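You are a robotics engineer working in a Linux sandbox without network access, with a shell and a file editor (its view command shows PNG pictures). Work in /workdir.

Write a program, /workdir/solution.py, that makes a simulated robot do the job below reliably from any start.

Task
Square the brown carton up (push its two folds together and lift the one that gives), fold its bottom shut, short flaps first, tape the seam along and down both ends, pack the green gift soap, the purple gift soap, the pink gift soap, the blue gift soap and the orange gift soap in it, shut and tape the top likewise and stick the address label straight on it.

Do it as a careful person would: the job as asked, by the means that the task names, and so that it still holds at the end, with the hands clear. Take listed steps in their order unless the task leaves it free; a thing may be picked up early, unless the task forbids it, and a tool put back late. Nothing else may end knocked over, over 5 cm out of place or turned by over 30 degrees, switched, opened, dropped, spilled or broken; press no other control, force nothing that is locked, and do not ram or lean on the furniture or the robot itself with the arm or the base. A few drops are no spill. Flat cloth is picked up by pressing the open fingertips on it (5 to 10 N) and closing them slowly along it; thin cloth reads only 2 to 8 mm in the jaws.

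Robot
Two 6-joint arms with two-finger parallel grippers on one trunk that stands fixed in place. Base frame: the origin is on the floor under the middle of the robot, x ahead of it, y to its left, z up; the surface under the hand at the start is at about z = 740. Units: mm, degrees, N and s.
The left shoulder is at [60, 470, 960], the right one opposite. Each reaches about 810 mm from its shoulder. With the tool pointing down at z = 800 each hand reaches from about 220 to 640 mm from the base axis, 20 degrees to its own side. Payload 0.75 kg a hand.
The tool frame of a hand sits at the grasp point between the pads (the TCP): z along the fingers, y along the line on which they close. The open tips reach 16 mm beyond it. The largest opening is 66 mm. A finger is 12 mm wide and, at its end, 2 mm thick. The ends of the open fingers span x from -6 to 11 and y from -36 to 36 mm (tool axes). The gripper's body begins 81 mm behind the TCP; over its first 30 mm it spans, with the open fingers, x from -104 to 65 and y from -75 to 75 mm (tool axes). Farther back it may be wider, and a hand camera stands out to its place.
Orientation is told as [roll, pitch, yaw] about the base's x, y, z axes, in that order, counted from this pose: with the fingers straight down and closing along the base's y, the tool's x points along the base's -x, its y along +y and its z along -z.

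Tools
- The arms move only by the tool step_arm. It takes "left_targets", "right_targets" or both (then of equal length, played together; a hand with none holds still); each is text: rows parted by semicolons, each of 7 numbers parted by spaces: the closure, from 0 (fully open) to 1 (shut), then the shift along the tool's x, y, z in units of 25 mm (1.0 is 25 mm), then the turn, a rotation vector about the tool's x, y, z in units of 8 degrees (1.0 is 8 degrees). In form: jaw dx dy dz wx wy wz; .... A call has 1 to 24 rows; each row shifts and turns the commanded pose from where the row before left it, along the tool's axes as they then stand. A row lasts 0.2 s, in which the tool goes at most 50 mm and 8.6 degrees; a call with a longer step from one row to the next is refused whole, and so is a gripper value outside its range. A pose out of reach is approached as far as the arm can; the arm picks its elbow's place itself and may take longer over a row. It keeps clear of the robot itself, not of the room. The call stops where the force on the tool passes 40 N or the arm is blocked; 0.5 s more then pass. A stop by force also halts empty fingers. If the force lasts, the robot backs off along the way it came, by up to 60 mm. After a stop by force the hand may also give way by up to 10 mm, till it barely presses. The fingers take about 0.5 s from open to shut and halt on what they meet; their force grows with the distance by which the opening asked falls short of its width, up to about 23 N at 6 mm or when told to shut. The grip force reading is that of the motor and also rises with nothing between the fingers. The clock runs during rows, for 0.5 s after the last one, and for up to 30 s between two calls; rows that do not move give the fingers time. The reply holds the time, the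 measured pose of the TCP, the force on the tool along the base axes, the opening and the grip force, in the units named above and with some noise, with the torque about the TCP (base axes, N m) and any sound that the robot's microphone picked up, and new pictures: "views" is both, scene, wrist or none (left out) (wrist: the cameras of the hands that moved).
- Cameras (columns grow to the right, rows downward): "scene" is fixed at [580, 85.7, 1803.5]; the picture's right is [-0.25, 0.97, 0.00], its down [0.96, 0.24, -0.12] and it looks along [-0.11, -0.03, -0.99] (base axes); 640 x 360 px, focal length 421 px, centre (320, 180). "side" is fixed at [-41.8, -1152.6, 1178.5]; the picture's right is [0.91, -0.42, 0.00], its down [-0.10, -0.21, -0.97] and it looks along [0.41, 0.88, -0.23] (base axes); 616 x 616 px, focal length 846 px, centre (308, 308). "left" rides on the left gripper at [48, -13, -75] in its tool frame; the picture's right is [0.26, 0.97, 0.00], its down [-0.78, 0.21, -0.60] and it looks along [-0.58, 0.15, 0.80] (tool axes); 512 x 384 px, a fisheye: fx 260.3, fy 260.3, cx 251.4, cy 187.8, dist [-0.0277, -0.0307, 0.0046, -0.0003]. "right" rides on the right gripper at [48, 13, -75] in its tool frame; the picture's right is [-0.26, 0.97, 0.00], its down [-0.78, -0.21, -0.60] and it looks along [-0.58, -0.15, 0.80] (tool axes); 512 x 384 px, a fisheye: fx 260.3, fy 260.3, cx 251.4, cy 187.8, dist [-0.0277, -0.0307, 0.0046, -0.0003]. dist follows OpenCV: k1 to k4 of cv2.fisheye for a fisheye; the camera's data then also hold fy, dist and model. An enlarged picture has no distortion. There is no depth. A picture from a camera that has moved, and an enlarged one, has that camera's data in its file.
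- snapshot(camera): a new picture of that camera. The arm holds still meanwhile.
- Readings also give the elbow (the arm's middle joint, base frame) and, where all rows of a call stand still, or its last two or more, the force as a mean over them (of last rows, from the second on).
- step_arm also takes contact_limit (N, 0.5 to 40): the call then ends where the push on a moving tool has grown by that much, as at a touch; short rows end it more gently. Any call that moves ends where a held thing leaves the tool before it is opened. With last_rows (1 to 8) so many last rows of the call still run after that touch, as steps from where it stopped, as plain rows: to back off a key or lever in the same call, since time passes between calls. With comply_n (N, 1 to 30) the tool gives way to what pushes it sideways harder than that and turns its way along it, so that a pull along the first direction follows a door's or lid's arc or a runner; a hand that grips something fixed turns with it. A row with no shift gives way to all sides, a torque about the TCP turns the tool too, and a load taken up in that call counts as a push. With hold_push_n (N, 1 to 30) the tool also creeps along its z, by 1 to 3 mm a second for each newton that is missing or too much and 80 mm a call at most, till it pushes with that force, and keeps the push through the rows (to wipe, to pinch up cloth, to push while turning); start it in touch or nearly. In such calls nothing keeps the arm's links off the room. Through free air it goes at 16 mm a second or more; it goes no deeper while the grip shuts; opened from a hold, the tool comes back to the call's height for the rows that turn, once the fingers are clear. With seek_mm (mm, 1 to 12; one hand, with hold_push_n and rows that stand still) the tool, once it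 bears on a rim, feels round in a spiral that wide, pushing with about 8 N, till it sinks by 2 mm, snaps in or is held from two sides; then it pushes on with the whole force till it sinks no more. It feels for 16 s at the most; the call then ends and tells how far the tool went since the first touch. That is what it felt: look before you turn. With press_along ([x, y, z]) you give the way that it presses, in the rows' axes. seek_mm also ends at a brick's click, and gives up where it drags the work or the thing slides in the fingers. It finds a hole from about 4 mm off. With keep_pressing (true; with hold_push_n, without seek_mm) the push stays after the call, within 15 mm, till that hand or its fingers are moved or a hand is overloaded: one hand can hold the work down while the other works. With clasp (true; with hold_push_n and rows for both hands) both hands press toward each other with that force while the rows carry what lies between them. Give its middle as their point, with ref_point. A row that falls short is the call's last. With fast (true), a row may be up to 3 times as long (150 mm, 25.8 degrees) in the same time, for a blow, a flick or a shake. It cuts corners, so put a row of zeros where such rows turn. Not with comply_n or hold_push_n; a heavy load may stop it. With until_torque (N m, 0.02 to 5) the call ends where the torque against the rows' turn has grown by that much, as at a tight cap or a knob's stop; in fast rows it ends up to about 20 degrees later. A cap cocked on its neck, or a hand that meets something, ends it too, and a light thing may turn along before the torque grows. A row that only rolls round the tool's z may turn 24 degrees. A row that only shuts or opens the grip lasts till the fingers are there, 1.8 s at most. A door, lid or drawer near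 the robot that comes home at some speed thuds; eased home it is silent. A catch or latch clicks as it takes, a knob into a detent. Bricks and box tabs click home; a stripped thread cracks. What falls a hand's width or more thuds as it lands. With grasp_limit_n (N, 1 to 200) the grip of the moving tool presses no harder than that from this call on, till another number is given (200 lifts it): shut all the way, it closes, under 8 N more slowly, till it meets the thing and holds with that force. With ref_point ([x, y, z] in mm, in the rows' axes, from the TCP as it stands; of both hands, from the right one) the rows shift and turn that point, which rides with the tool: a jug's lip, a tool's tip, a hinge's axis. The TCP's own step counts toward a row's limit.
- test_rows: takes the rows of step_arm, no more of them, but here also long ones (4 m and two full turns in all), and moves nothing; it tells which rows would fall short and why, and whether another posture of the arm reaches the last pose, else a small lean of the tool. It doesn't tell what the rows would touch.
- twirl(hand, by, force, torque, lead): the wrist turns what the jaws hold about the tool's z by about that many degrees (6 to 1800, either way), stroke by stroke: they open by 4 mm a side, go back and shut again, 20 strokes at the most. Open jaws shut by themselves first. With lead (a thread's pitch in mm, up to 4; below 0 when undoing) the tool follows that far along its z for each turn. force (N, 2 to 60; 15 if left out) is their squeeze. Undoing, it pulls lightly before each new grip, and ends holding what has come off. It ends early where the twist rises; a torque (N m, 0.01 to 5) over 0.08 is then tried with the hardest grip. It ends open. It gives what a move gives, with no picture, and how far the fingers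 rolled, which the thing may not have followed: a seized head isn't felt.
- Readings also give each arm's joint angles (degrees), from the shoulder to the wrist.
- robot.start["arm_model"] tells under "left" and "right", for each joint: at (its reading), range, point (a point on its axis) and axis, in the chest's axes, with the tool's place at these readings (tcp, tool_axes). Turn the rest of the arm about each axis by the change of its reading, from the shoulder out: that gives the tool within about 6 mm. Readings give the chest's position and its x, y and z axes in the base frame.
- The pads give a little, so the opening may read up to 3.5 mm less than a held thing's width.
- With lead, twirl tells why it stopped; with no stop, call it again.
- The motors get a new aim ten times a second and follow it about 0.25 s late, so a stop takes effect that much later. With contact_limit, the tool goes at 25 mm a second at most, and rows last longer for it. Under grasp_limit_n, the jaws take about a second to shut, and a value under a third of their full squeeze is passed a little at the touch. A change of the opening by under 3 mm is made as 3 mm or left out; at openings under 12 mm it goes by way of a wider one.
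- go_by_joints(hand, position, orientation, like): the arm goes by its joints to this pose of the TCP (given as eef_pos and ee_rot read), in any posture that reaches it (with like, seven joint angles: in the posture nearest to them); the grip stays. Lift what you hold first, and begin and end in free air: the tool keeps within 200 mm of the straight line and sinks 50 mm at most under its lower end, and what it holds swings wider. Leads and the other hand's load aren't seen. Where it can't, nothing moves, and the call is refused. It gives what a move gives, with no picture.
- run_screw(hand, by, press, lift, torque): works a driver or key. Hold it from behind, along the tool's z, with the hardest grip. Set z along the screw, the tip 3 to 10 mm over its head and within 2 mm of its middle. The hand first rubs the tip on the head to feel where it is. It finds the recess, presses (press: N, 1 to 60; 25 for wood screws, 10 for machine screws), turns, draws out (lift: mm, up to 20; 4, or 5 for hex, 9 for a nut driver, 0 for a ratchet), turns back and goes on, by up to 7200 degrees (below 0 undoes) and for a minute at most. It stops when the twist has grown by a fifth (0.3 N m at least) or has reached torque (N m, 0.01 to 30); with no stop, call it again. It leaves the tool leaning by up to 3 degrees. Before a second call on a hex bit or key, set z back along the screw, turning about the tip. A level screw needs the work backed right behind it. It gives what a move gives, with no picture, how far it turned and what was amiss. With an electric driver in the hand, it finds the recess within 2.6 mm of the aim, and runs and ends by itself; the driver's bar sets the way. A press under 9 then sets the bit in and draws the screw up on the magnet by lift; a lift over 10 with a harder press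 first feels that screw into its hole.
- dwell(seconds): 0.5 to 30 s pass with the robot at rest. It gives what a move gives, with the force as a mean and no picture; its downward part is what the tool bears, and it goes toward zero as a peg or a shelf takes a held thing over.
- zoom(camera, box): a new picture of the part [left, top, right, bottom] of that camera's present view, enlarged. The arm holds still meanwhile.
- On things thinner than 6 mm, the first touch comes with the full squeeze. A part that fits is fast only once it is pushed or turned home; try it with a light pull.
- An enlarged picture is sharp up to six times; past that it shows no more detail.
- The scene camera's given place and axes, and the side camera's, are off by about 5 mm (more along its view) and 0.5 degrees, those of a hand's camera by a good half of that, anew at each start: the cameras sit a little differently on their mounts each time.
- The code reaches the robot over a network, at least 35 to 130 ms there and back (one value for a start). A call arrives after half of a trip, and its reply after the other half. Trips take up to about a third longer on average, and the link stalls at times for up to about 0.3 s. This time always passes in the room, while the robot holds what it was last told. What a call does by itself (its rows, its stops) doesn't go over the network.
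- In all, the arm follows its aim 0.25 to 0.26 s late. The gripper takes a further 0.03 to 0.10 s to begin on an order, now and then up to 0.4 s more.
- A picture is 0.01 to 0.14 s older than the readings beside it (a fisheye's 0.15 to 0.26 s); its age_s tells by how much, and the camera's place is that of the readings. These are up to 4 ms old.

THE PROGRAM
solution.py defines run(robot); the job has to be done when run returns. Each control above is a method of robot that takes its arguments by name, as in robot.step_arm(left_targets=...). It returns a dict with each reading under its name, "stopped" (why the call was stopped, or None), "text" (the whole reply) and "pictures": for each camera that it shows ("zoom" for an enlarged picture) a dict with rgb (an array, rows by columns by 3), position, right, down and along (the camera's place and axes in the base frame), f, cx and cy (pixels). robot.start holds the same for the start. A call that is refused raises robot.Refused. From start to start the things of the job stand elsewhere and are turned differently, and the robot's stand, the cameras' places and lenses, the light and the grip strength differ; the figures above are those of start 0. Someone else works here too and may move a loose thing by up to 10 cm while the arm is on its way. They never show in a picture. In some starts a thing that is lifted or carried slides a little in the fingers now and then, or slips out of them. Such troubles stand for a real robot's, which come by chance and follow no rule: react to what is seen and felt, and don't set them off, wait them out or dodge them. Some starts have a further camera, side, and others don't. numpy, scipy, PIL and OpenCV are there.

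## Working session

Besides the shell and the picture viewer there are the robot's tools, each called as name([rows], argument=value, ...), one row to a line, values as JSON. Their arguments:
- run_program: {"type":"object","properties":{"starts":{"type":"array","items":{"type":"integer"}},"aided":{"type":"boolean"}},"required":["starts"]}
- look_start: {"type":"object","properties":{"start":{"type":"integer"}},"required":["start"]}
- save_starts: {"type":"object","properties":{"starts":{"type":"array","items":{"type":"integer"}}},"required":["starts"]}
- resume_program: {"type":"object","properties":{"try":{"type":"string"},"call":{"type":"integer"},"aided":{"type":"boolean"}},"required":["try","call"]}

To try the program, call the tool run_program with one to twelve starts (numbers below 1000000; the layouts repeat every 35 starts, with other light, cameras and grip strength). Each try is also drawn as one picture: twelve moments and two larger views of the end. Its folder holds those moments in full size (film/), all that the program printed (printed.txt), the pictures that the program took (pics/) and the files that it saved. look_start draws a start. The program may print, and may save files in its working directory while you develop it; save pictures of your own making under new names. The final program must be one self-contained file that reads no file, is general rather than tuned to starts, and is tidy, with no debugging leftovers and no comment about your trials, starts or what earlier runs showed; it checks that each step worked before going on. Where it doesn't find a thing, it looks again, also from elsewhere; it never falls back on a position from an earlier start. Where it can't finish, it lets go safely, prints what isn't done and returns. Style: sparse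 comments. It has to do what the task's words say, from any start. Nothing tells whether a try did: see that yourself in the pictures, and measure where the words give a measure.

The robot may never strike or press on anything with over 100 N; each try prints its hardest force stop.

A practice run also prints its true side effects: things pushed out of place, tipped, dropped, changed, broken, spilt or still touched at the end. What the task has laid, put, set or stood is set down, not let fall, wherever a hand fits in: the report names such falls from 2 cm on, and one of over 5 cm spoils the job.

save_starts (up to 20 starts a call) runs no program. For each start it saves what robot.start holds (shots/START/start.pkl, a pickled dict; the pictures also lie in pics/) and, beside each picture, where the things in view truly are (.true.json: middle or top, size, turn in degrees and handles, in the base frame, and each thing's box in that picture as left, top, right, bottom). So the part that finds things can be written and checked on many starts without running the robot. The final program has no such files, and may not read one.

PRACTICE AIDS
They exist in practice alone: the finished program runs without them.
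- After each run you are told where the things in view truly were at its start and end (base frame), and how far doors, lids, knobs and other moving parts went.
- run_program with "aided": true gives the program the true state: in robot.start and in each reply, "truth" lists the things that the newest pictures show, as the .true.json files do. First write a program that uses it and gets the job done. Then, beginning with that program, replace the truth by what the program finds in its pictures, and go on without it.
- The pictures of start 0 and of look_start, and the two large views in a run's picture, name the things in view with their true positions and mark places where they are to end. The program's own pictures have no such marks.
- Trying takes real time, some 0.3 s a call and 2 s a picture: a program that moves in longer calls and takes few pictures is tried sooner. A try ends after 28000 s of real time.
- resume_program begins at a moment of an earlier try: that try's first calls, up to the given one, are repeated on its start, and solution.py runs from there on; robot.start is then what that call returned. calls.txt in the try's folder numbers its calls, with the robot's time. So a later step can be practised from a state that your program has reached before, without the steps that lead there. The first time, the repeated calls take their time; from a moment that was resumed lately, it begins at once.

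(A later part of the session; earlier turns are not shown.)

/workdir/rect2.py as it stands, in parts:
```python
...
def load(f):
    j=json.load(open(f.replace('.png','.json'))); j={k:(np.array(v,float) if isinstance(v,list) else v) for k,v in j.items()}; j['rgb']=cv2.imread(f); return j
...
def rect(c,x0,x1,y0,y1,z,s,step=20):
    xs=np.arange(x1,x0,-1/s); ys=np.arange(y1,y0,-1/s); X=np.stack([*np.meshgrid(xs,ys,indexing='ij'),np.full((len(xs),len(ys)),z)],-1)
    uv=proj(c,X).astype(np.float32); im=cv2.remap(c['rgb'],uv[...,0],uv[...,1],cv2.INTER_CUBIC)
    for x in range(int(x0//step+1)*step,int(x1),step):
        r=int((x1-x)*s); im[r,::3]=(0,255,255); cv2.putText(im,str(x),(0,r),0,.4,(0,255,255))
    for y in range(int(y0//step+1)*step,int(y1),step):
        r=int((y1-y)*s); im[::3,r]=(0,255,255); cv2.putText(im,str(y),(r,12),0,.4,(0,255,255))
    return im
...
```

```bash
cd /workdir; for r in 029 030 032 034; do d=$(ls -d runs/${r}_*); echo "=== $d"; awk '/^def run/{f=1} f{print}' $d/solution.py | head -40; cat $d/printed.txt | tail -25; done; for r in 033 035; do echo == $r; tail -30 runs/${r}_start20/printed.txt; done
```

```text
=== runs/029_start20
def run(robot):
    b=begin(robot,('028_start20',30)); H=b.R; Gt=b.v['G']; d=Rz(105)@A(1,0,0)
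    def look(tag,X,s=200):
        b.zoom('side',X,s); b.show(tag,'right'); g=b.truth.get('red tape gun'); print(g and (g['centre'],g['yaw'],g['tilt'],g['foot_top_z']), H.ff, H.T*100)
    X=A(470,-130,775)
    b.go('right',(X,)); look('near',X)
    for z in (770,766,762):
        b.move('right',(A(470,-130,z),),v=20); b.show('dn','right')
    b.move('right',(None,None,None,A(0,0,-5))); look('press',X)
    X=H.gX.copy()
    for i in range(1,5):
        b.move('right',(X+d*25*i,),v=30); look('roll',X+d*50)
    mark(b)
    b.move('right',(H.gX+[0,0,15],None,None,A(0,0,0)),v=30); look('lift',X+d*70)
    for th in (-20,-35):
        b.move('right',(None,gunR(105,th)@Gt.T),w=20); look('tilt',X+d*70)
    mark(b)
#33 near r X [ 470.6 -129.9  775.3] err [0.6 0.1 0.3] F [-6.5 -6.4 -2.2] gap 21.8
([488.0, -175.0, 914.0], -7.0, 95, [756.0, 1072.0]) 27.5 [ -7.   5. -18.]
#34 dn r X [ 471.  -129.9  770.2] err [1.  0.1 0.2] F [-0.9  0.7  1.9] gap 21.8
#35 dn r X [ 472.  -128.5  770.2] err [2.  1.5 4.2] F [-0.7  0.5  3.3] gap 21.8
#36 dn r X [ 474.9 -126.5  769.8] err [4.9 3.5 7.8] F [-0.5  0.8  5.9] gap 21.8
#38 press r X [ 475.4 -126.3  770.2] err [5.4 3.7 8.2] F [ 0.3 -2.2  6.5] gap 21.8
([491.0, -175.0, 908.0], 8.0, 95, [751.0, 1064.0]) 28.0 [ 42. -21.  12.]
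#40 roll r X [ 467.5 -103.2  769.7] err [4.  2.7 7.7] F [-4.7 -7.4  4.7] gap 21.8
([483.0, -151.0, 908.0], 3.0, 95, [751.0, 1065.0]) 27.8 [29.  4. 28.]
#42 roll r X [462.2 -79.3 769.6] err [5.1 2.4 7.6] F [-4.2 -7.6  4.4] gap 21.8
([477.0, -127.0, 908.0], 3.0, 95, [751.0, 1065.0]) 28.2 [31.  3. 23.]
#44 roll r X [454.9 -54.7 769.5] err [4.4 2.9 7.5] F [-3.4 -7.4  4. ] gap 21.8
([470.0, -102.0, 908.0], 4.0, 95, [751.0, 1065.0]) 28.1 [33.  7. 25.]
#46 roll r X [449.1 -31.9 769.3] err [5.  1.5 7.3] F [-4.5 -9.1  6.2] gap 21.8
([465.0, -80.0, 908.0], 5.0, 95, [751.0, 1064.0]) 27.7 [29. 11. 25.]
MARK 46  t 48.0
#48 lift r X [443.4 -32.4 776.9] err [-0.7  1.  -0.1] F [  2.7   3.6 -12.4] gap 21.8
([461.0, -78.0, 916.0], -6.0, 94, [758.0, 1073.0]) 28.0 [23. -2. 29.]
#50 tilt r X [443.3 -36.5 773.7] err [-0.8 -3.1 -3.3] F [ 9.9 10.5 -8.6] gap 21.8
([471.0, -123.0, 887.0], 93.0, 95, [720.0, 1054.0]) 28.4 [ -7.   0. -21.]
NOTE 51 right hand out of reach, approached as far as the arm can: row 2 (row 2: joint 6 at its end (1 is at the shoulder); short by 9.0 mm and 1.0 degrees)
#52 tilt r X [443.2 -33.9 774.2] err [-0.9 -0.5 -2.8] F [ 2.7  3.7 -4.2] gap 21.7
([473.0, -131.0, 876.0], 96.0, 95, [708.0, 1043.0]) 28.4 [  0. -19. -20.]
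MARK 52  t 52.2
=== runs/030_start20
def run(robot):
    b=begin(robot,('028_start20',30)); H=b.R; Gt=b.v['G']=b.v['G']@Ry(5); H.tip=Gt@A(199,-33,0); az=95; d=Rz(az)@A(1,0,0)
    def look(tag,X,s=200):
        b.zoom('side',X,s); b.show(tag,'right'); g=b.truth.get('red tape gun'); print(g and (g['centre'],g['yaw'],g['tilt'],g['foot_top_z']), H.ff, H.T*100)
    X=A(492,-150,775)
    b.go('right',(X,gunR(az,0)@Gt.T)); look('near',X)
    b.move('right',(A(492,-150,762),),v=20); b.show('dn','right')
    b.move('right',(None,None,None,A(0,0,-15))); b.grip('right',1,rows=6); look('press',X)
    X=H.gX.copy()
    b.move('right',(X+d*50,),v=30); look('roll',X+d*50)
    b.move('right',(None,gunR(az,-15)@Gt.T),w=20); look('tilt',X+d*50)
    b.move('right',(X+d*100,),v=30); look('roll',X+d*70)
    b.move('right',(X+d*160,gunR(az,0)@Gt.T),v=30); look('roll',X+d*130)
    b.move('right',(X+d*205,),v=30); look('roll',X+d*160)
    b.move('right',(X+d*240,),v=30); look('roll',X+d*200)
    mark(b)
    b.move('right',(H.gX+[0,0,15],None,None,A(0,0,0)),v=30); look('lift',X+d*140,350)
    mark(b)
#34 near r X [ 491.2 -150.   773.8] err [-0.8 -0.  -1.2] F [10.6  8.9 -6.4] gap 21.8
([499.0, -199.0, 918.0], -89.0, 90, [763.0, 1074.0]) 28.0 [28.  9.  5.]
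#35 dn r X [ 492.3 -149.1  763.5] err [0.3 0.9 1.5] F [-0.7  0.6  3.8] gap 21.8
#38 press r X [ 491.5 -148.8  763.4] err [-0.5  1.2  1.4] F [-1.1 -2.6 11.7] gap 21.8
([498.0, -202.0, 907.0], -115.0, 90, [752.0, 1061.0]) 28.0 [ 57. -49.  24.]
#40 roll r X [484.7 -99.8 763.5] err [-2.9  0.4  1.5] F [-4.5 -7.1  9.6] gap 21.8
([493.0, -153.0, 907.0], -152.0, 89, [752.0, 1061.0]) 27.8 [ 37. -20.  24.]
#42 tilt r X [ 487.7 -108.1  762.7] err [ 0.  -7.9  0.7] F [7.4 6.7 3. ] gap 22.3
([494.0, -189.0, 889.0], 98.0, 90, [725.0, 1054.0]) 28.2 [ 67.   7. -29.]
#44 roll r X [487.3 -59.7 757.9] err [ 4.  -9.3 -4.1] F [-4.  -6.   5.4] gap 23.0
([494.0, -138.0, 885.0], 98.0, 90, [719.0, 1050.0]) 28.1 [91. -3. 22.]
#46 roll r X [469.6  15.  758.8] err [-8.4  5.6 -3.2] F [-5.4 -9.9  8.5] gap 23.0
([480.0, -37.0, 901.0], 115.0, 88, [741.0, 1061.0]) 27.7 [ 62. -12.  15.]
#48 roll r X [462.1  60.  757.5] err [-12.    5.8  -4.5] F [ -6.  -11.9   5.8] gap 23.0
([475.0, 8.0, 899.0], 122.0, 87, [739.0, 1059.0]) 28.0 [ 64. -21.  15.]
#50 roll r X [457.5  94.  756. ] err [-13.6   5.   -6. ] F [ -7.  -15.5   6.1] gap 23.0
([471.0, 43.0, 898.0], 124.0, 87, [739.0, 1058.0]) 28.4 [ 63. -22.  13.]
MARK 50  t 57.1
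#52 lift r X [467.7  90.5 771. ] err [-3.4  1.4 -6. ] F [ -9.8 -18.6  -6.8] gap 21.8
([476.0, 41.0, 916.0], -95.0, 90, [761.0, 1072.0]) 27.9 [39.  5. 14.]
MARK 52  t 58.8
=== runs/032_start20
def run(robot):
    b=begin(robot,('031_start20',45)); b.L.rest()
    C=A(470,65,740)
    def look(tag):
        b.zoom('side',C+[-30,-50,90],480); b.zoom('scene',C+[0,-50,50],400); b.carton(); b.show(tag)
    b.move('right',(b.R.gX+[0,0,60],))
    RR=frame(aim(60,55)[:,2],A(0,0,1)); d=A(0,1,0); K=A(410,-183,740)
    b.go('right',(K-d*15+[0,0,60],RR)); b.go('right',(K-d*15+[0,0,12],),v=40); b.go('right',(K-d*15+[0,0,4.5],),v=15); b.show('dn','right')
    b.move('left',(A(374,43,742.5),None,None,[0,0,-8]),v=15); b.show('down','left')
    p0=K+[0,0,4.5]
    b.move('right',(p0,),(None,None,None,[0,3,0]),v=15); b.show('in','right'); look('in'); mark(b)
    p0=b.R.X.copy()
    def arc(t): return (p0+A(0,150*(np.cos(np.radians(2))-np.cos(np.radians(t))),150*(np.sin(np.radians(t))-np.sin(np.radians(2)))),)
    t0=2
    for t1 in (10,25,45):
        b.move('right',*[arc(t) for t in np.linspace(t0,t1,5)[1:]],v=30); t0=t1
        look(t1); mark(b)
NOTE 47 right hand out of reach, approached as far as the arm can: row 4 (row 4: joint 6 at its end (1 is at the shoulder); short by 6.0 mm and 3.0 degrees)
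#55 dn r X [ 411.3 -195.   747.4] err [1.3 3.  2.9] F [-2.1 -1.5  3.4] gap 65.9
#56 down l X [372.6  43.1 743.1] err [-1.4  0.1  0.6] F [-3.7  6.2  6. ] gap 0.0
#57 in r X [ 414.4 -186.4  747.2] err [ 4.4 -3.4  2.7] F [ -7.2 -11.1   9.2] gap 65.9
#59 carton rw=2 lw=2 bw=178 lb=0 rb=-0 fb=-0 bb=0 C[502.0, 74.0, 742.0] y-91 t0
#59 in l X [373.3  43.6 742.9] err [-0.7  0.6  0.4] F [-3.5  6.9  6.8] gap 0.0
#59 in r X [ 414.4 -186.4  747.2] err [ 4.4 -3.4  2.7] F [ -7.2 -11.1   9.2] gap 65.9
MARK 59  t 64.8
#62 carton rw=10 lw=10 bw=170 lb=0 rb=1 fb=-0 bb=-0 C[503.0, 74.0, 742.0] y-91 t0
#62 10 l X [373.7  43.8 743. ] err [-0.3  0.8  0.5] F [-3.3  5.1  6.1] gap 0.0
#62 10 r X [ 415.6 -184.   770.6] err [1.2 0.3 2.6] F [ 5.4 -1.8 -8.5] gap 65.9
MARK 62  t 66.6
NOTE 63 right hand out of reach, approached as far as the arm can: row 6 (row 6: joint 6 at its end (1 is at the shoulder); short by 6.0 mm and 0.0 degrees)
#65 carton rw=2 lw=2 bw=178 lb=0 rb=1 fb=-0 bb=-1 C[503.0, 74.0, 742.0] y-91 t0
#65 25 l X [373.7  43.7 743. ] err [-0.3  0.7  0.5] F [-3.   5.2  5.4] gap 0.0
#65 25 r X [ 409.7 -170.6  796.1] err [-4.7  1.9 -9.2] F [ 1.6  1.8 -4.6] gap 65.9
MARK 65  t 68.6
NOTE 66 right hand out of reach, approached as far as the arm can: row 3 (row 3: joint 6 at its end (1 is at the shoulder); short by 7.0 mm and 1.0 degrees)
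#68 carton rw=2 lw=2 bw=178 lb=0 rb=1 fb=-0 bb=-1 C[503.0, 74.0, 742.0] y-91 t0
#68 45 l X [373.7  43.7 743. ] err [-0.3  0.7  0.5] F [-2.8  4.7  5.8] gap 0.0
#68 45 r X [ 409.5 -166.2  803.6] err [ -4.9 -23.6 -44.5] F [ 5.2  2.4 -6.6] gap 65.9
MARK 68  t 70.0
=== runs/034_start20
def run(robot):
    b=begin(robot,('033_start20',88))
    C=A(470,65,740)
    def look(tag):
        b.zoom('side',C+[-30,-20,90],480); b.carton(); b.show(tag,'right')
    Aa=A(412,-35,743.5)
    def arc(t,r=138): t=np.radians(t); return (Aa+A(0,-r*np.cos(t)-4*np.sin(t),r*np.sin(t)-4*np.cos(t)),)
    b.move('right',(None,None,None,[0,0,0]))
    t0=90
    for t1 in (80,65,50,100,85,65,115,95,75,130,105,85):
        b.move('right',*[arc(t,148 if t1==80 and t>85 else 138) for t in np.linspace(t0,t1,8)[1:]],v=60); t0=t1
        b.grip('right',0,rows=5); look(t1); mark(b)
MARK 101  t 115.1
#104 carton rw=83 lw=83 bw=97 lb=0 rb=2 fb=-0 bb=-1 rt=-0 C[504.0, 75.0, 742.0] y-90 t0
#104 85 r X [413.7 -53.4 879. ] err [ 1.7 -2.4 -1.7] F [12.7 11.7 -2.9] gap 65.9
MARK 104  t 118.8
#107 carton rw=63 lw=63 bw=117 lb=0 rb=2 fb=-0 bb=-1 rt=-0 C[504.0, 75.0, 742.0] y-90 t0
#107 65 r X [413.5 -97.9 865.7] err [ 1.5 -0.9 -1.1] F [11.9  9.6 -3.5] gap 65.9
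MARK 107  t 122.5
#110 carton rw=113 bw=67 lb=0 rb=2 fb=-0 bb=-1 rt=-0 bt=0 C[504.0, 75.0, 742.0] y-90 t0
#110 115 r X [415.5  17.4 871.4] err [ 3.5 -2.3  1.2] F [-11.1 -14.1  -0.1] gap 65.9
MARK 110  t 127.7
#113 carton rw=94 bw=86 lb=0 rb=2 fb=-0 bb=-1 rt=-0 bt=0 C[504.0, 75.0, 742.0] y-90 t0
#113 95 r X [413.9 -27.5 881.4] err [ 1.9 -0.5  0. ] F [12.9 13.2 -1.7] gap 65.9
MARK 113  t 131.3
#116 carton rw=74 lw=74 bw=106 lb=0 rb=2 fb=-0 bb=-1 rt=-0 C[504.0, 75.0, 742.0] y-90 t0
#116 75 r X [413.2 -75.3 875.8] err [ 1.2 -0.7 -0. ] F [11.8 10.8 -2.8] gap 65.9
MARK 116  t 135.0
#119 carton rw=128 bw=52 lb=0 rb=2 fb=-0 bb=-1 rt=-0 bt=0 C[504.0, 75.0, 742.0] y-90 t0
#119 130 r X [416.8  47.1 852.8] err [ 4.8 -3.6  1. ] F [-11.8 -15.9   0.3] gap 65.9
MARK 119  t 140.1
#122 carton rw=104 bw=76 lb=0 rb=2 fb=-0 bb=-1 rt=-0 bt=0 C[504.0, 75.0, 742.0] y-90 t0
#122 105 r X [413.4  -3.5 877.9] err [ 1.4 -0.4  0.1] F [13.7 14.8 -1.8] gap 65.9
MARK 122  t 143.8
#125 carton rw=84 lw=84 bw=96 lb=0 rb=2 fb=-0 bb=-1 rt=-0 C[504.0, 75.0, 742.0] y-90 t0
#125 85 r X [413.3 -51.5 880.7] err [ 1.3 -0.5  0.1] F [12.7 12.2 -2. ] gap 65.9
MARK 125  t 147.6
== 033
[ 29.   18.3 105.4  35.2  47.9   9. ]
#74 dn r X [ 412.7 -197.4  744.6] err [0.7 0.6 0.1] F [ 0.   0.3 -7. ] gap 65.9
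#75 down l X [373.8  43.5 743. ] err [-0.2  0.5  0.5] F [-2.9  3.1  9.2] gap 0.0
#76 in r X [ 412.  -180.8  744.4] err [-0.   2.2 -0.1] F [-3.1 -5.2  4.4] gap 65.9
MARK 76  t 83.7
#78 carton rw=9 lw=9 bw=171 lb=0 rb=1 fb=-0 bb=-1 rt=-0 C[503.0, 74.0, 742.0] y-91 t0
#78 10 l X [373.8  43.4 743. ] err [-0.2  0.4  0.5] F [-3.6  3.   9.2] gap 0.0
#78 10 r X [ 411.9 -178.7  763.9] err [-0.1 -0.1 -1.4] F [ 1.4 -1.4 -9.6] gap 65.9
MARK 78  t 85.1
#80 carton rw=24 lw=24 bw=156 lb=0 rb=2 fb=-0 bb=-1 rt=-0
#80 25 l X [374.2  43.4 743.1] err [0.2 0.4 0.6] F [-2.   3.5  8.7] gap 0.0
#80 25 r X [ 412.6 -168.2  800.6] err [ 0.6 -1.4 -2. ] F [ 0.9 -4.6 -8.3] gap 65.9
MARK 80  t 87.4
#82 carton rw=45 lw=45 bw=135 lb=0 rb=3 fb=-0 bb=-1 rt=-0 bt=0 C[503.0, 75.0, 742.0] y-90 t0
#82 45 l X [374.2  43.3 743.1] err [0.2 0.3 0.6] F [-1.6  5.9  8. ] gap 0.0
#82 45 r X [ 412.3 -136.   845.2] err [ 0.3  0.9 -0.1] F [ 2.9 -1.1 -7.5] gap 65.9
MARK 82  t 90.5
#84 carton rw=62 lw=62 bw=118 lb=0 rb=3 fb=-0 bb=-1 rt=-0 C[503.0, 75.0, 742.0] y-90 t0
#84 60 l X [374.2  43.3 743.1] err [0.2 0.3 0.6] F [-2.7  6.3  8.4] gap 0.0
#84 60 r X [ 411.5 -102.5  870.2] err [-0.5  3.3  1.1] F [-8.6 -9.3 -0.4] gap 65.9
MARK 84  t 92.8
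#86 carton rw=77 lw=77 bw=103 lb=0 rb=3 fb=-0 bb=-1 rt=-0 C[503.0, 75.0, 743.0] y-90 t0
#86 75 l X [374.2  43.3 743.1] err [0.2 0.3 0.6] F [-2.7  6.4  9. ] gap 0.0
#86 75 r X [410.2 -66.9 884.8] err [-1.8  2.8  0.7] F [ -8.9 -10.4   0.1] gap 65.9
MARK 86  t 95.1
#88 carton rw=94 lw=94 bw=86 lb=0 rb=3 fb=-0 bb=-1 bt=0 C[503.0, 75.0, 742.0] y-90 t0
#88 90 l X [374.2  43.3 743.1] err [0.2 0.3 0.6] F [-2.1  5.4  8.6] gap 0.0
#88 90 r X [408.2 -26.5 890.5] err [-3.8  4.3  1.3] F [ -9.7 -11.2  -1. ] gap 65.9
MARK 88  t 97.4
== 035
#128 carton rw=74 lw=74 bw=106 lb=0 rb=2 fb=-0 bb=-1 rt=-0 C[504.0, 75.0, 742.0] y-90 t0
MARK 128 65 t 152.1
#131 carton rw=62 lw=62 bw=118 lb=0 rb=-1 fb=-0 bb=7 rt=-0 C[504.0, 75.0, 742.0] y-90 t0
MARK 131 45 t 156.6
#134 carton rw=34 lw=34 bw=146 lb=0 rb=-2 fb=0 bb=3 rt=-0 C[504.0, 76.0, 742.0] y-90 t0
MARK 134 25 t 161.1
#137 carton rw=135 lw=135 bw=45 lb=0 rb=4 fb=-1 bb=2 rt=-0 C[511.0, 91.0, 742.0] y-87 t0
MARK 137 145 t 167.9
#140 carton rw=91 bw=89 lb=0 rb=2 fb=0 bb=2 rt=-0 bt=0 C[506.0, 94.0, 742.0] y-90 t0
MARK 140 100 t 172.4
#143 carton rw=86 lw=86 bw=94 lb=0 rb=2 fb=0 bb=2 rt=-0 C[506.0, 94.0, 742.0] y-90 t0
MARK 143 70 t 176.9
#146 carton rw=86 lw=86 bw=94 lb=0 rb=2 fb=0 bb=2 rt=-0 C[506.0, 94.0, 742.0] y-90 t0
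MARK 146 40 t 181.4
#149 carton rw=135 lw=135 bw=45 lb=5 rb=6 fb=-3 bb=-2 rt=-0 C[525.0, 117.0, 743.0] y-91 t1
MARK 149 160 t 188.1
#152 carton rw=92 bw=88 lb=1 rb=1 fb=1 bb=1 rt=-0 bt=0 C[514.0, 119.0, 743.0] y-90 t1
MARK 152 110 t 192.6
#155 carton rw=90 lw=90 bw=90 lb=1 rb=1 fb=1 bb=1 rt=-0 C[514.0, 119.0, 743.0] y-90 t1
MARK 155 80 t 197.1
#158 carton rw=90 bw=90 lb=1 rb=1 fb=1 bb=1 rt=-0 C[514.0, 119.0, 743.0] y-90 t1
MARK 158 50 t 201.6
```

```bash
cd /workdir; python3 -c "
import json
t=json.load(open('shots/20/pics/000_scene.true.json'))
print(type(t))
for x in (t if isinstance(t,list) else t.items()): print(x)
"; cat shots/20/pics/000_scene.json; cat runs/103_start20/calls.txt | head -5; ls runs/103_start20 runs/103_start20/film
```

```text
<class 'dict'>
('time_s', 0.0)
('things', [{'name': 'brown carton', 'centre': [478.0, 74.0, 742.0], 'size': [220.0, 91.0, 4.0], 'yaw': -85.0, 'tilt': 0, 'foot_top_z': [740.0, 743.0]}, {'name': 'green gift soap', 'centre': [615.0, 306.0, 764.0], 'size': [78.0, 50.0, 30.0], 'yaw': 100.0, 'tilt': 0, 'foot_top_z': [749.0, 779.0], 'box': [168, 121, 208, 154]}, {'name': 'brown carton inside', 'top': [438.0, 70.0, 818.0], 'size': [208.0, 138.0], 'yaw': -85.0}, {'name': 'purple gift soap', 'centre': [602.0, 415.0, 764.0], 'size': [78.0, 50.0, 30.0], 'yaw': 93.0, 'tilt': 0, 'foot_top_z': [749.0, 779.0], 'box': [124, 138, 163, 169]}, {'name': 'pink gift soap', 'centre': [531.0, 296.0, 764.0], 'size': [78.0, 50.0, 30.0], 'yaw': 95.0, 'tilt': 0, 'foot_top_z': [749.0, 779.0], 'box': [180, 153, 219, 185]}, {'name': 'blue gift soap', 'centre': [517.0, 405.0, 764.0], 'size': [78.0, 50.0, 30.0], 'yaw': 102.0, 'tilt': 0, 'foot_top_z': [749.0, 779.0], 'box': [133, 169, 175, 204]}, {'name': 'orange gift soap', 'centre': [440.0, 340.0, 764.0],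 'size': [78.0, 50.0, 30.0], 'yaw': 99.0, 'tilt': 0, 'foot_top_z': [749.0, 779.0], 'box': [167, 194, 209, 228]}, {'name': 'address label', 'centre': [372.0, -438.0, 824.0], 'size': [76.0, 114.0, 0.0], 'yaw': -89.0, 'tilt': 0, 'foot_top_z': [823.0, 825.0], 'box': [507, 117, 559, 169]}, {'name': 'brown carton back bottom flap', 'centre': [408.0, -83.0, 751.0], 'handles': [[381.0, -122.0, 751.0]], 'moves': 'turns', 'axis': [0.09, -1.0, 0.0], 'pivot': [446.0, -80.0, 751.0], 'now': 0.0, 'shut_open': [90.0, 0.0], 'box': [322, 168, 416, 209]}, {'name': 'brown carton right bottom flap', 'centre': [415.0, -118.0, 744.0], 'handles': [[383.0, -97.0, 744.0]], 'moves': 'turns', 'axis': [-0.09, 1.0, -0.03], 'pivot': [453.0, -114.0, 744.0], 'now': -0.0, 'shut_open': [90.0, 0.0]}, {'name': 'brown carton front bottom flap', 'centre': [394.0, 66.0, 742.0], 'handles': [[361.0, 99.0, 742.0]], 'moves': 'turns', 'axis': [-0.09, 1.0, 0.0], 'pivot': [432.0, 69.0, 742.0], 'now': 0.0, 'shut_open': [90.0, 0.0], 'box': [272, 180, 360, 232]}, {'name': 'brown carton back wall', 'centre': [491.0, -76.0, 751.0], 'moves': 'turns', 'axis': [-1.0, -0.09, 0.0], 'pivot': [501.0, -185.0, 749.0], 'now': 178.0, 'shut_open': [90.0, 0.0], 'box': [307, 127, 367, 180]}, {'name': 'brown carton left bottom flap', 'centre': [395.0, 101.0, 748.0], 'handles': [[367.0, 75.0, 749.0]], 'moves': 'turns', 'axis': [0.09, -1.0, 0.03], 'pivot': [433.0, 105.0, 748.0], 'now': 0.0, 'shut_open': [90.0, 0.0], 'box': [261, 179, 331, 231]}, {'name': 'brown carton right wall', 'centre': [495.0, -111.0, 744.0], 'moves': 'turns', 'axis': [-1.0, -0.09, 0.0], 'pivot': [488.0, -36.0, 743.0], 'now': 2.0, 'shut_open': [90.0, 0.0]}, {'name': 'soap board', 'centre': [524.0, 351.0, 744.0], 'size': [220.0, 260.0, 9.0], 'yaw': 97.0, 'tilt': 0, 'foot_top_z':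 [740.0, 749.0], 'box': [119, 116, 242, 249]}, {'name': 'brown carton left wall', 'centre': [474.0, 109.0, 748.0], 'moves': 'turns', 'axis': [-1.0, -0.09, 0.0], 'pivot': [481.0, 34.0, 749.0], 'now': 2.0, 'shut_open': [90.0, 0.0], 'box': [248, 146, 320, 201]}])
{"position": [132.3, 106.0, 1824.0], "right": [-0.2647, -0.9643, 0.0], "down": [-0.9266, 0.2543, -0.277], "along": [0.2671, -0.0733, -0.9609], "f": 483.0, "cx": 320.0, "cy": 180.0, "age_s": 0.06}1 1.7 s go_by_joints
2 3.6 s go_by_joints
3 4.8 s step_arm
4 6.0 s step_arm
5 7.8 s step_arm
runs/103_start20:
calls.txt
film
film.png
pics
printed.txt
solution.py
state.pkl

runs/103_start20/film:
00_934s.png
01_934s.png
02_934s.png
03_988s.png
04_988s.png
05_988s.png
06_988s.png
07_988s.png
08_988s.png
09_992s.png
10_992s.png
11_992s.png
```

View /workdir/start0/pics/000_scene.png

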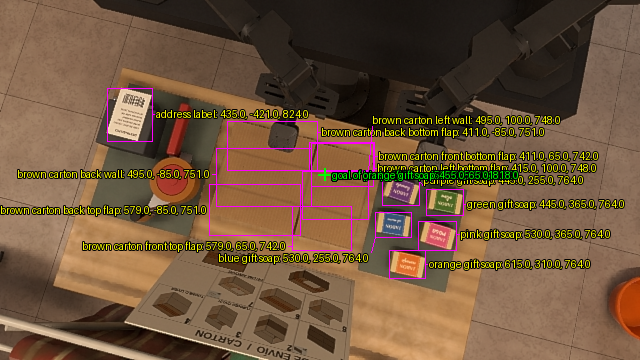

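```bash
cd /workdir; cat tab2.py | head -60; python3 tab2.py 2>&1 | tail -40; cat rect2.py mont.py
```

```text
import json,pickle,numpy as np
for nm in ['red tape gun','tape board','soap board','label feeder','brown carton']:
  for i in range(35):
    T={}
    for c in ['scene','left','right','side']:
        try:
            for t in json.load(open(f'shots/{i}/pics/000_{c}.true.json'))['things']: T.setdefault(t['name'],t)
        except FileNotFoundError: pass
    if nm in T:
        t=dict(T[nm]); t.pop('box',0); print(i,t, 'lab', T.get('address label',{}).get('centre') if nm in('red tape gun','label feeder') else '')
25 {'name': 'soap board', 'centre': [476.0, 381.0, 744.0], 'size': [220.0, 260.0, 9.0], 'yaw': -91.0, 'tilt': 0, 'foot_top_z': [740.0, 749.0]} lab 
26 {'name': 'soap board', 'centre': [446.0, 441.0, 744.0], 'size': [220.0, 260.0, 9.0], 'yaw': 70.0, 'tilt': 0, 'foot_top_z': [740.0, 749.0]} lab 
27 {'name': 'soap board', 'centre': [386.0, 241.0, 744.0], 'size': [220.0, 260.0, 9.0], 'yaw': -96.0, 'tilt': 0, 'foot_top_z': [740.0, 749.0]} lab 
29 {'name': 'soap board', 'centre': [371.0, 276.0, 744.0], 'size': [220.0, 260.0, 9.0], 'yaw': -91.0, 'tilt': 0, 'foot_top_z': [740.0, 749.0]} lab 
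32 {'name': 'soap board', 'centre': [369.0, 337.0, 744.0], 'size': [220.0, 260.0, 9.0], 'yaw': -9.0, 'tilt': 0, 'foot_top_z': [740.0, 749.0]} lab 
33 {'name': 'soap board', 'centre': [484.0, 458.0, 744.0], 'size': [220.0, 260.0, 9.0], 'yaw': -5.0, 'tilt': 0, 'foot_top_z': [740.0, 749.0]} lab 
34 {'name': 'soap board', 'centre': [381.0, 339.0, 744.0], 'size': [220.0, 260.0, 9.0], 'yaw': 9.0, 'tilt': 0, 'foot_top_z': [740.0, 749.0]} lab 
19 {'name': 'label feeder', 'centre': [456.0, -325.0, 786.0], 'size': [120.0, 118.0, 75.0], 'yaw': -91.0, 'tilt': 0, 'foot_top_z': [749.0, 824.0]} lab [430.0, -325.0, 824.0]
1 {'name': 'brown carton', 'centre': [351.0, 13.0, 742.0], 'size': [220.0, 91.0, 4.0], 'yaw': -88.0, 'tilt': 0, 'foot_top_z': [740.0, 743.0]} lab 
2 {'name': 'brown carton', 'centre': [445.0, 83.0, 742.0], 'size': [220.0, 91.0, 4.0], 'yaw': -113.0, 'tilt': 0, 'foot_top_z': [740.0, 743.0]} lab 
3 {'name': 'brown carton', 'centre': [445.0, 65.0, 742.0], 'size': [220.0, 91.0, 4.0], 'yaw': -90.0, 'tilt': 0, 'foot_top_z': [740.0, 743.0]} lab 
4 {'name': 'brown carton', 'centre': [445.0, 102.0, 742.0], 'size': [220.0, 91.0, 4.0], 'yaw': -100.0, 'tilt': 0, 'foot_top_z': [740.0, 743.0]} lab 
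5 {'name': 'brown carton', 'centre': [496.0, 58.0, 742.0], 'size': [220.0, 91.0, 4.0], 'yaw': -104.0, 'tilt': 0, 'foot_top_z': [740.0, 743.0]} lab 
6 {'name': 'brown carton', 'centre': [459.0, 7.0, 742.0], 'size': [220.0, 91.0, 4.0], 'yaw': -76.0, 'tilt': 0, 'foot_top_z': [740.0, 743.0]} lab 
7 {'name': 'brown carton', 'centre': [411.0, 112.0, 742.0], 'size': [220.0, 91.0, 4.0], 'yaw': -91.0, 'tilt': 0, 'foot_top_z': [740.0, 743.0]} lab 
8 {'name': 'brown carton', 'centre': [486.0, 84.0, 742.0], 'size': [220.0, 91.0, 4.0], 'yaw': -88.0, 'tilt': 0, 'foot_top_z': [740.0, 743.0]} lab 
9 {'name': 'brown carton', 'centre': [451.0, 45.0, 742.0], 'size': [220.0, 91.0, 4.0], 'yaw': -80.0, 'tilt': 0, 'foot_top_z': [740.0, 743.0]} lab 
11 {'name': 'brown carton', 'centre': [453.0, 93.0, 742.0], 'size': [220.0, 91.0, 4.0], 'yaw': -80.0, 'tilt': 0, 'foot_top_z': [740.0, 743.0]} lab 
12 {'name': 'brown carton', 'centre': [466.0, -22.0, 742.0], 'size': [220.0, 91.0, 4.0], 'yaw': -97.0, 'tilt': 0, 'foot_top_z': [740.0, 743.0]} lab 
14 {'name': 'brown carton', 'centre': [474.0, 97.0, 742.0], 'size': [220.0, 91.0, 4.0], 'yaw': -85.0, 'tilt': 0, 'foot_top_z': [740.0, 743.0]} lab 
15 {'name': 'brown carton', 'centre': [406.0, 13.0, 742.0], 'size': [220.0, 91.0, 4.0], 'yaw': -77.0, 'tilt': 0, 'foot_top_z': [740.0, 743.0]} lab 
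16 {'name': 'brown carton', 'centre': [411.0, 90.0, 742.0], 'size': [220.0, 91.0, 4.0], 'yaw': -88.0, 'tilt': 0, 'foot_top_z': [740.0, 743.0]} lab 
17 {'name': 'brown carton', 'centre': [477.0, 109.0, 742.0], 'size': [220.0, 91.0, 4.0], 'yaw': -88.0, 'tilt': 0, 'foot_top_z': [740.0, 743.0]} lab 
18 {'name': 'brown carton', 'centre': [345.0, 71.0, 742.0], 'size': [220.0, 91.0, 4.0], 'yaw': -87.0, 'tilt': 0, 'foot_top_z': [740.0, 743.0]} lab 
19 {'name': 'brown carton', 'centre': [474.0, 137.0, 742.0], 'size': [220.0, 91.0, 4.0], 'yaw': -92.0, 'tilt': 0, 'foot_top_z': [740.0, 743.0]} lab 
20 {'name': 'brown carton', 'centre': [478.0, 74.0, 742.0], 'size': [220.0, 91.0, 4.0], 'yaw': -85.0, 'tilt': 0, 'foot_top_z': [740.0, 743.0]} lab 
21 {'name': 'brown carton', 'centre': [414.0, 74.0, 742.0], 'size': [220.0, 91.0, 4.0], 'yaw': -94.0, 'tilt': 0, 'foot_top_z': [740.0, 743.0]} lab 
22 {'name': 'brown carton', 'centre': [441.0, 105.0, 742.0], 'size': [220.0, 91.0, 4.0], 'yaw': -68.0, 'tilt': 0, 'foot_top_z': [740.0, 743.0]} lab 
23 {'name': 'brown carton', 'centre': [462.0, 94.0, 742.0], 'size': [220.0, 91.0, 4.0], 'yaw': -92.0, 'tilt': 0, 'foot_top_z': [740.0, 743.0]} lab 
24 {'name': 'brown carton', 'centre': [362.0, 89.0, 742.0], 'size': [220.0, 91.0, 4.0], 'yaw': -76.0, 'tilt': 0, 'foot_top_z': [740.0, 743.0]} lab 
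25 {'name': 'brown carton', 'centre': [398.0, 137.0, 742.0], 'size': [220.0, 91.0, 4.0], 'yaw': -85.0, 'tilt': 0, 'foot_top_z': [740.0, 743.0]} lab 
26 {'name': 'brown carton', 'centre': [401.0, 159.0, 742.0], 'size': [220.0, 91.0, 4.0], 'yaw': -66.0, 'tilt': 0, 'foot_top_z': [740.0, 743.0]} lab 
27 {'name': 'brown carton', 'centre': [356.0, -56.0, 742.0], 'size': [220.0, 91.0, 4.0], 'yaw': -88.0, 'tilt': 0, 'foot_top_z': [740.0, 743.0]} lab 
28 {'name': 'brown carton', 'centre': [466.0, -43.0, 742.0], 'size': [220.0, 91.0, 4.0], 'yaw': -102.0, 'tilt': 0, 'foot_top_z': [740.0, 743.0]} lab 
29 {'name': 'brown carton', 'centre': [423.0, -14.0, 742.0], 'size': [220.0, 91.0, 4.0], 'yaw': -90.0, 'tilt': 0, 'foot_top_z': [740.0, 743.0]} lab 
30 {'name': 'brown carton', 'centre': [351.0, 55.0, 742.0], 'size': [220.0, 91.0, 4.0], 'yaw': -100.0, 'tilt': 0, 'foot_top_z': [740.0, 743.0]} lab 
31 {'name': 'brown carton', 'centre': [412.0, 133.0, 742.0], 'size': [220.0, 91.0, 4.0], 'yaw': -71.0, 'tilt': 0, 'foot_top_z': [740.0, 743.0]} lab 
32 {'name': 'brown carton', 'centre': [394.0, 62.0, 742.0], 'size': [220.0, 91.0, 4.0], 'yaw': -86.0, 'tilt': 0, 'foot_top_z': [740.0, 743.0]} lab 
33 {'name': 'brown carton', 'centre': [475.0, 168.0, 742.0], 'size': [220.0, 91.0, 4.0], 'yaw': -76.0, 'tilt': 0, 'foot_top_z': [740.0, 743.0]} lab 
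34 {'name': 'brown carton', 'centre': [422.0, 12.0, 743.0], 'size': [220.0, 91.0, 4.0], 'yaw': -82.0, 'tilt': 1, 'foot_top_z': [740.0, 746.0]} lab 
import sys,json,cv2,numpy as np
def load(f):
    j=json.load(open(f.replace('.png','.json'))); j={k:(np.array(v,float) if isinstance(v,list) else v) for k,v in j.items()}; j['rgb']=cv2.imread(f); return j
def proj(c,X):
    d=X-c['position']; x,y,z=d@c['right'],d@c['down'],d@c['along']
    if c.get('dist') is None: return np.stack([c['cx']+c['f']*x/z,c['cy']+c['f']*y/z],-1)
    r=np.hypot(x,y)+1e-9; t=np.arctan2(r,z); k=c['dist']; td=t*(1+k[0]*t**2+k[1]*t**4+k[2]*t**6+k[3]*t**8)
    return np.stack([c['cx']+c['f']*td*x/r,c['cy']+c.get('fy',c['f'])*td*y/r],-1)
def rect(c,x0,x1,y0,y1,z,s,step=20):
    xs=np.arange(x1,x0,-1/s); ys=np.arange(y1,y0,-1/s); X=np.stack([*np.meshgrid(xs,ys,indexing='ij'),np.full((len(xs),len(ys)),z)],-1)
    uv=proj(c,X).astype(np.float32); im=cv2.remap(c['rgb'],uv[...,0],uv[...,1],cv2.INTER_CUBIC)
    for x in range(int(x0//step+1)*step,int(x1),step):
        r=int((x1-x)*s); im[r,::3]=(0,255,255); cv2.putText(im,str(x),(0,r),0,.4,(0,255,255))
    for y in range(int(y0//step+1)*step,int(y1),step):
        r=int((y1-y)*s); im[::3,r]=(0,255,255); cv2.putText(im,str(y),(r,12),0,.4,(0,255,255))
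    return im
if __name__=='__main__':
    c=load(sys.argv[1]); a=[float(v) for v in sys.argv[2:]]
    cv2.imwrite('v/a.png',np.hstack([rect(c,*a[:4],z,a[4]) for z in a[5:]]))
import sys
from PIL import Image, ImageDraw
def mont(files,out,cols=3,scale=1.0,labels=None):
    ims=[Image.open(f).convert('RGB') if isinstance(f,str) else f for f in files]
    w=max(i.width for i in ims);h=max(i.height for i in ims)
    w=int(w*scale);h=int(h*scale)
    rows=(len(ims)+cols-1)//cols
    M=Image.new('RGB',(w*cols,h*rows))
    for k,i in enumerate(ims):
        i=i.resize((int(i.width*scale),int(i.height*scale)),Image.LANCZOS)
        d=ImageDraw.Draw(i); d.text((3,3),labels[k] if labels else (files[k][-40:] if isinstance(files[k],str) else str(k)),fill=(255,255,0))
        M.paste(i,((k%cols)*w,(k//cols)*h))
    M.save(out)
if __name__=='__main__':
    mont(sys.argv[4:],sys.argv[1],int(sys.argv[2]),float(sys.argv[3]))
```

```bash
cd /workdir; mkdir -p dev; cat > dev/lay.py <<'E'
import json,pickle,numpy as np
def things(i):
    T={}
    for c in ['scene','left','right','side']:
        try:
            for t in json.load(open(f'/workdir/shots/{i}/pics/000_{c}.true.json'))['things']: T.setdefault(t['name'],t)
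        except FileNotFoundError: pass
    return T
COL='green purple pink blue orange'.split()
def Rz(d):
    c,s=np.cos(np.radians(d)),np.sin(np.radians(d)); return np.array([[c,-s],[s,c]])
def layout(i):
    T=things(i); L={}
    if 'brown carton' in T: L['c']=np.array(T['brown carton']['centre'][:2]); L['yaw']=T['brown carton']['yaw']
    elif 'brown carton back wall' in T:
        t=T['brown carton back wall']; a=t['axis']; L['yaw']=np.degrees(np.arctan2(a[1],a[0]))%360-270; L['c']=np.array(t['centre'][:2])-Rz(L['yaw'])@[150,0]
    if 'address label' in T: L['label']=np.array(T['address label']['centre'][:2]); L['lyaw']=T['address label']['yaw']
    if 'red tape gun' in T:
        L['gun']=np.array(T['red tape gun']['handles'][0][:2]); L['gyaw']=T['red tape gun']['yaw']
        L.setdefault('label',L['gun']-[-6,109])
    L['soaps']={k:(np.array(T[k+' gift soap']['centre'][:2]),T[k+' gift soap']['yaw']) for k in COL if k+' gift soap' in T}
    for k in T:
        if 'card' in k: L['card']=T[k]['centre']
    return L
def corners(c,yaw,e0,e1,w):
    return np.array([c+Rz(yaw)@[e,s*w] for e in (e0,e1) for s in (-1,1)])
if __name__=='__main__':
    for i in range(35):
        L=layout(i); s=np.vstack([corners(c,y,-39,39,25) for c,y in L['soaps'].values()]); K=corners(L['c'],L['yaw'],-110,260,121)
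        lab=L.get('label',np.array([np.nan]*2))
        print(f"{i:2} c {L['c'][0]:4.0f} {L['c'][1]:4.0f} yaw {L['yaw']:4.0f} xmin {K[:,0].min():4.0f} xmax {K[:,0].max():4.0f} ymin {K[:,1].min():4.0f} ymax {K[:,1].max():4.0f} | lab {lab[0]:4.0f} {lab[1]:4.0f} Y0 {lab[1]+196:4.0f} | soap ymin {s[:,1].min():4.0f} x {s[:,0].min():4.0f} {s[:,0].max():4.0f} n{len(L['soaps'])} room {s[:,1].min()-lab[1]-196:4.0f}",L.get('card',''),L.get('gyaw',''))
E
python3 dev/lay.py
```

```text
 0 c  495   65 yaw  -90 xmin  374 xmax  616 ymin -195 ymax  175 | lab  435 -421 Y0 -225 | soap ymin  214 x  417  641 n5 room  439  
 1 c  351   13 yaw  -88 xmin  226 xmax  481 ymin -251 ymax  127 | lab  325 -515 Y0 -319 | soap ymin  141 x  442  634 n5 room  460  
 2 c  445   83 yaw -113 xmin  232 xmax  599 ymin -204 ymax  232 | lab  410 -429 Y0 -233 | soap ymin  272 x  395  631 n5 room  505  
 3 c  445   65 yaw  -90 xmin  324 xmax  566 ymin -195 ymax  175 | lab  362 -396 Y0 -200 | soap ymin  209 x  299  501 n5 room  409  
 4 c  445  102 yaw -100 xmin  281 xmax  583 ymin -175 ymax  231 | lab  380 -380 Y0 -184 | soap ymin  308 x  305  535 n5 room  492  
 5 c  496   58 yaw -104 xmin  316 xmax  640 ymin -224 ymax  194 | lab  421 -417 Y0 -221 | soap ymin  233 x  358  607 n5 room  454  
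 6 c  459    7 yaw  -76 xmin  315 xmax  639 ymin -275 ymax  143 | lab  417 -476 Y0 -280 | soap ymin  189 x  545  745 n5 room  469  
 7 c  411  112 yaw  -91 xmin  285 xmax  534 ymin -150 ymax  224 | lab  374 -345 Y0 -149 | soap ymin  273 x  331  527 n5 room  422  
 8 c  486   84 yaw  -88 xmin  361 xmax  616 ymin -180 ymax  198 | lab  390 -383 Y0 -187 | soap ymin  275 x  300  542 n5 room  462  
 9 c  451   45 yaw  -80 xmin  313 xmax  615 ymin -232 ymax  174 | lab  423 -426 Y0 -230 | soap ymin  226 x  418  609 n5 room  456  
10 c  452  -69 yaw  -92 xmin  324 xmax  577 ymin -333 ymax   45 | lab  366 -528 Y0 -332 | soap ymin  138 x  306  534 n5 room  470  
11 c  453   93 yaw  -80 xmin  315 xmax  617 ymin -184 ymax  222 | lab  446 -379 Y0 -183 | soap ymin  300 x  394  628 n5 room  483  
12 c  466  -22 yaw  -97 xmin  314 xmax  600 ymin -295 ymax  102 | lab  376 -502 Y0 -306 | soap ymin  150 x  313  558 n5 room  456  
13 c  408  -11 yaw  -96 xmin  259 xmax  540 ymin -283 ymax  112 | lab  368 -500 Y0 -304 | soap ymin  139 x  348  583 n5 room  443  
14 c  474   97 yaw  -85 xmin  344 xmax  617 ymin -173 ymax  217 | lab  418 -384 Y0 -188 | soap ymin  274 x  372  584 n5 room  462  
15 c  406   13 yaw  -77 xmin  263 xmax  582 ymin -268 ymax  147 | lab  343 -479 Y0 -283 | soap ymin  193 x  391  633 n5 room  476  
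16 c  411   90 yaw  -88 xmin  286 xmax  541 ymin -174 ymax  204 | lab  327 -374 Y0 -178 | soap ymin  281 x  286  516 n5 room  459  
17 c  477  109 yaw  -88 xmin  352 xmax  607 ymin -155 ymax  223 | lab  367 -367 Y0 -171 | soap ymin  283 x  318  563 n5 room  454  
18 c  345   71 yaw  -87 xmin  218 xmax  479 ymin -195 ymax  187 | lab  331 -425 Y0 -229 | soap ymin  248 x  363  589 n5 room  477  
19 c  474  137 yaw  -92 xmin  344 xmax  599 ymin -127 ymax  251 | lab  430 -325 Y0 -129 | soap ymin  317 x  377  609 n5 room  446  -1.0
20 c  478   74 yaw  -85 xmin  348 xmax  621 ymin -196 ymax  194 | lab  372 -438 Y0 -242 | soap ymin  255 x  409  646 n5 room  497  
21 c  414   74 yaw  -94 xmin  275 xmax  542 ymin -194 ymax  192 | lab  371 -405 Y0 -209 | soap ymin  227 x  359  599 n5 room  436  
22 c  441  105 yaw  -68 xmin  288 xmax  651 ymin -181 ymax  252 | lab  419 -387 Y0 -191 | soap ymin  300 x  499  745 n5 room  491  
23 c  462   94 yaw  -92 xmin  332 xmax  587 ymin -170 ymax  208 | lab  364 -383 Y0 -187 | soap ymin  264 x  309  550 n5 room  451  -1.0
24 c  362   89 yaw  -76 xmin  218 xmax  542 ymin -193 ymax  225 | lab  318 -402 Y0 -206 | soap ymin  253 x  351  576 n5 room  459  
25 c  398  137 yaw  -85 xmin  268 xmax  541 ymin -133 ymax  257 | lab  331 -388 Y0 -192 | soap ymin  285 x  362  587 n5 room  477  
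26 c  401  159 yaw  -66 xmin  246 xmax  617 ymin -128 ymax  309 | lab  365 -337 Y0 -141 | soap ymin  315 x  330  584 n5 room  456  
27 c  356  -56 yaw  -88 xmin  231 xmax  486 ymin -320 ymax   58 | lab  335 -521 Y0 -325 | soap ymin  147 x  265  499 n5 room  472  
28 c  466  -43 yaw -102 xmin  294 xmax  607 ymin -322 ymax   90 | lab  438 -535 Y0 -339 | soap ymin  130 x  403  648 n5 room  469  
29 c  423  -14 yaw  -90 xmin  302 xmax  544 ymin -274 ymax   96 | lab  318 -480 Y0 -284 | soap ymin  180 x  257  482 n5 room  464  
30 c  351   55 yaw -100 xmin  187 xmax  489 ymin -222 ymax  184 | lab  329 -418 Y0 -222 | soap ymin  248 x  279  528 n5 room  470  
31 c  412  133 yaw  -71 xmin  262 xmax  611 ymin -152 ymax  276 | lab  385 -371 Y0 -175 | soap ymin  295 x  523  716 n5 room  470  
32 c  394   62 yaw  -86 xmin  266 xmax  533 ymin -206 ymax  180 | lab  319 -400 Y0 -204 | soap ymin  212 x  261  464 n5 room  416  
33 c  475  168 yaw  -76 xmin  331 xmax  655 ymin -114 ymax  304 | lab  416 -311 Y0 -115 | soap ymin  338 x  382  578 n5 room  453  
34 c  422   12 yaw  -82 xmin  287 xmax  578 ymin -262 ymax  138 | lab  365 -435 Y0 -239 | soap ymin  213 x  285  490 n5 room  452  
```

```bash
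cd /workdir; ls shots/*/pics/000_side.png | tr '\n' ' '; python3 mont.py v/a.png 3 0.85 shots/30/pics/000_scene.png shots/18/pics/000_scene.png shots/1/pics/000_scene.png shots/24/pics/000_scene.png shots/27/pics/000_scene.png shots/32/pics/000_scene.png
```

```text
shots/0/pics/000_side.png shots/1/pics/000_side.png shots/10/pics/000_side.png shots/11/pics/000_side.png shots/12/pics/000_side.png shots/13/pics/000_side.png shots/14/pics/000_side.png shots/15/pics/000_side.png shots/16/pics/000_side.png shots/17/pics/000_side.png shots/18/pics/000_side.png shots/19/pics/000_side.png shots/2/pics/000_side.png shots/20/pics/000_side.png shots/21/pics/000_side.png shots/22/pics/000_side.png shots/23/pics/000_side.png shots/24/pics/000_side.png shots/25/pics/000_side.png shots/26/pics/000_side.png shots/27/pics/000_side.png shots/28/pics/000_side.png shots/29/pics/000_side.png shots/3/pics/000_side.png shots/30/pics/000_side.png shots/31/pics/000_side.png shots/32/pics/000_side.png shots/33/pics/000_side.png shots/34/pics/000_side.png shots/4/pics/000_side.png shots/5/pics/000_side.png shots/6/pics/000_side.png shots/7/pics/000_side.png shots/8/pics/000_side.png shots/9/pics/000_side.png 
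```

View /workdir/v/a.png

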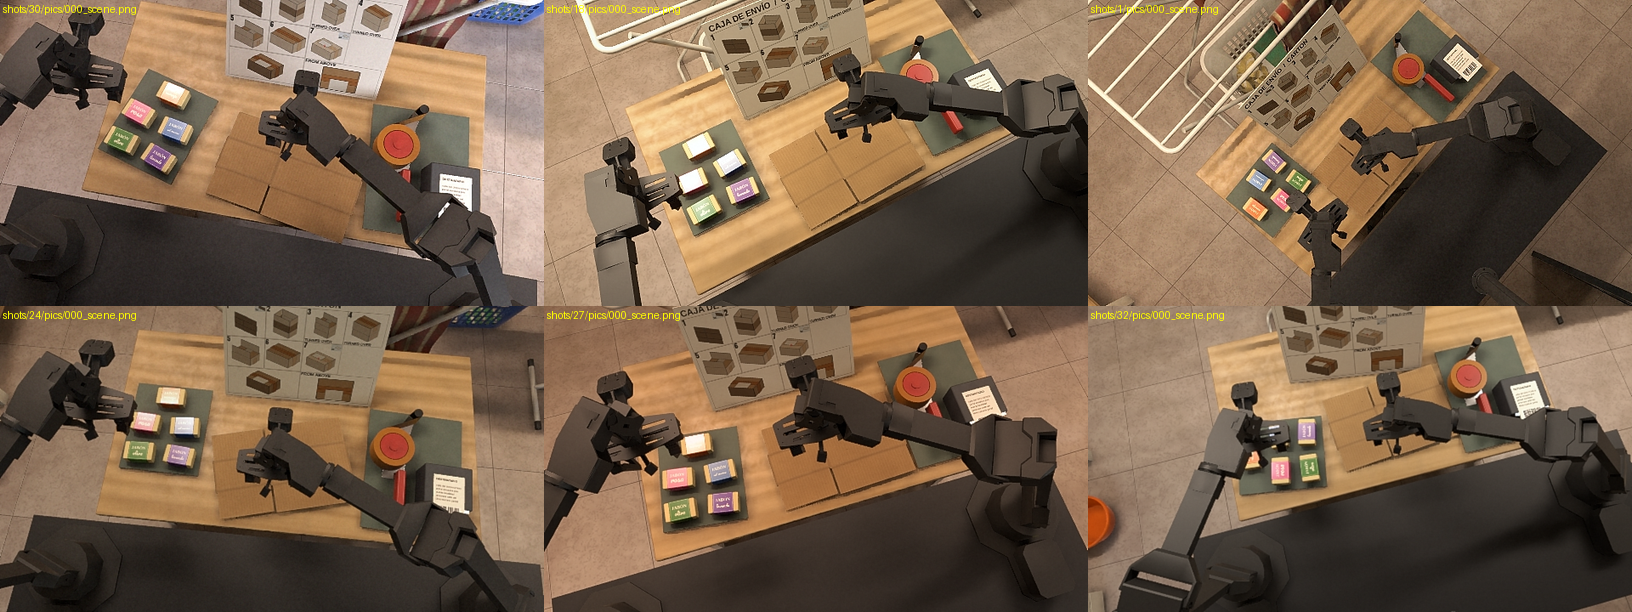

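```bash
cd /workdir; cat > dev/rectm.py <<'E'
import sys; sys.path.insert(0,'/workdir')
from rect2 import *
z=float(sys.argv[1]); ims=[]
for i in sys.argv[2:]:
    c=load(f'/workdir/shots/{i}/pics/000_scene.png'); im=rect(c,140,720,-330,330,z,.8,step=50); cv2.putText(im,i+' %s'%c['position'].round(),(200,40),0,.6,(0,0,255),2); ims.append(im)
while len(ims)%3: ims.append(ims[0]*0)
cv2.imwrite('/workdir/v/a.png',np.vstack([np.hstack(ims[i:i+3]) for i in range(0,len(ims),3)]))
E
python3 dev/rectm.py 740 30 18 1 24 27 32
```

```text
(no output)
```

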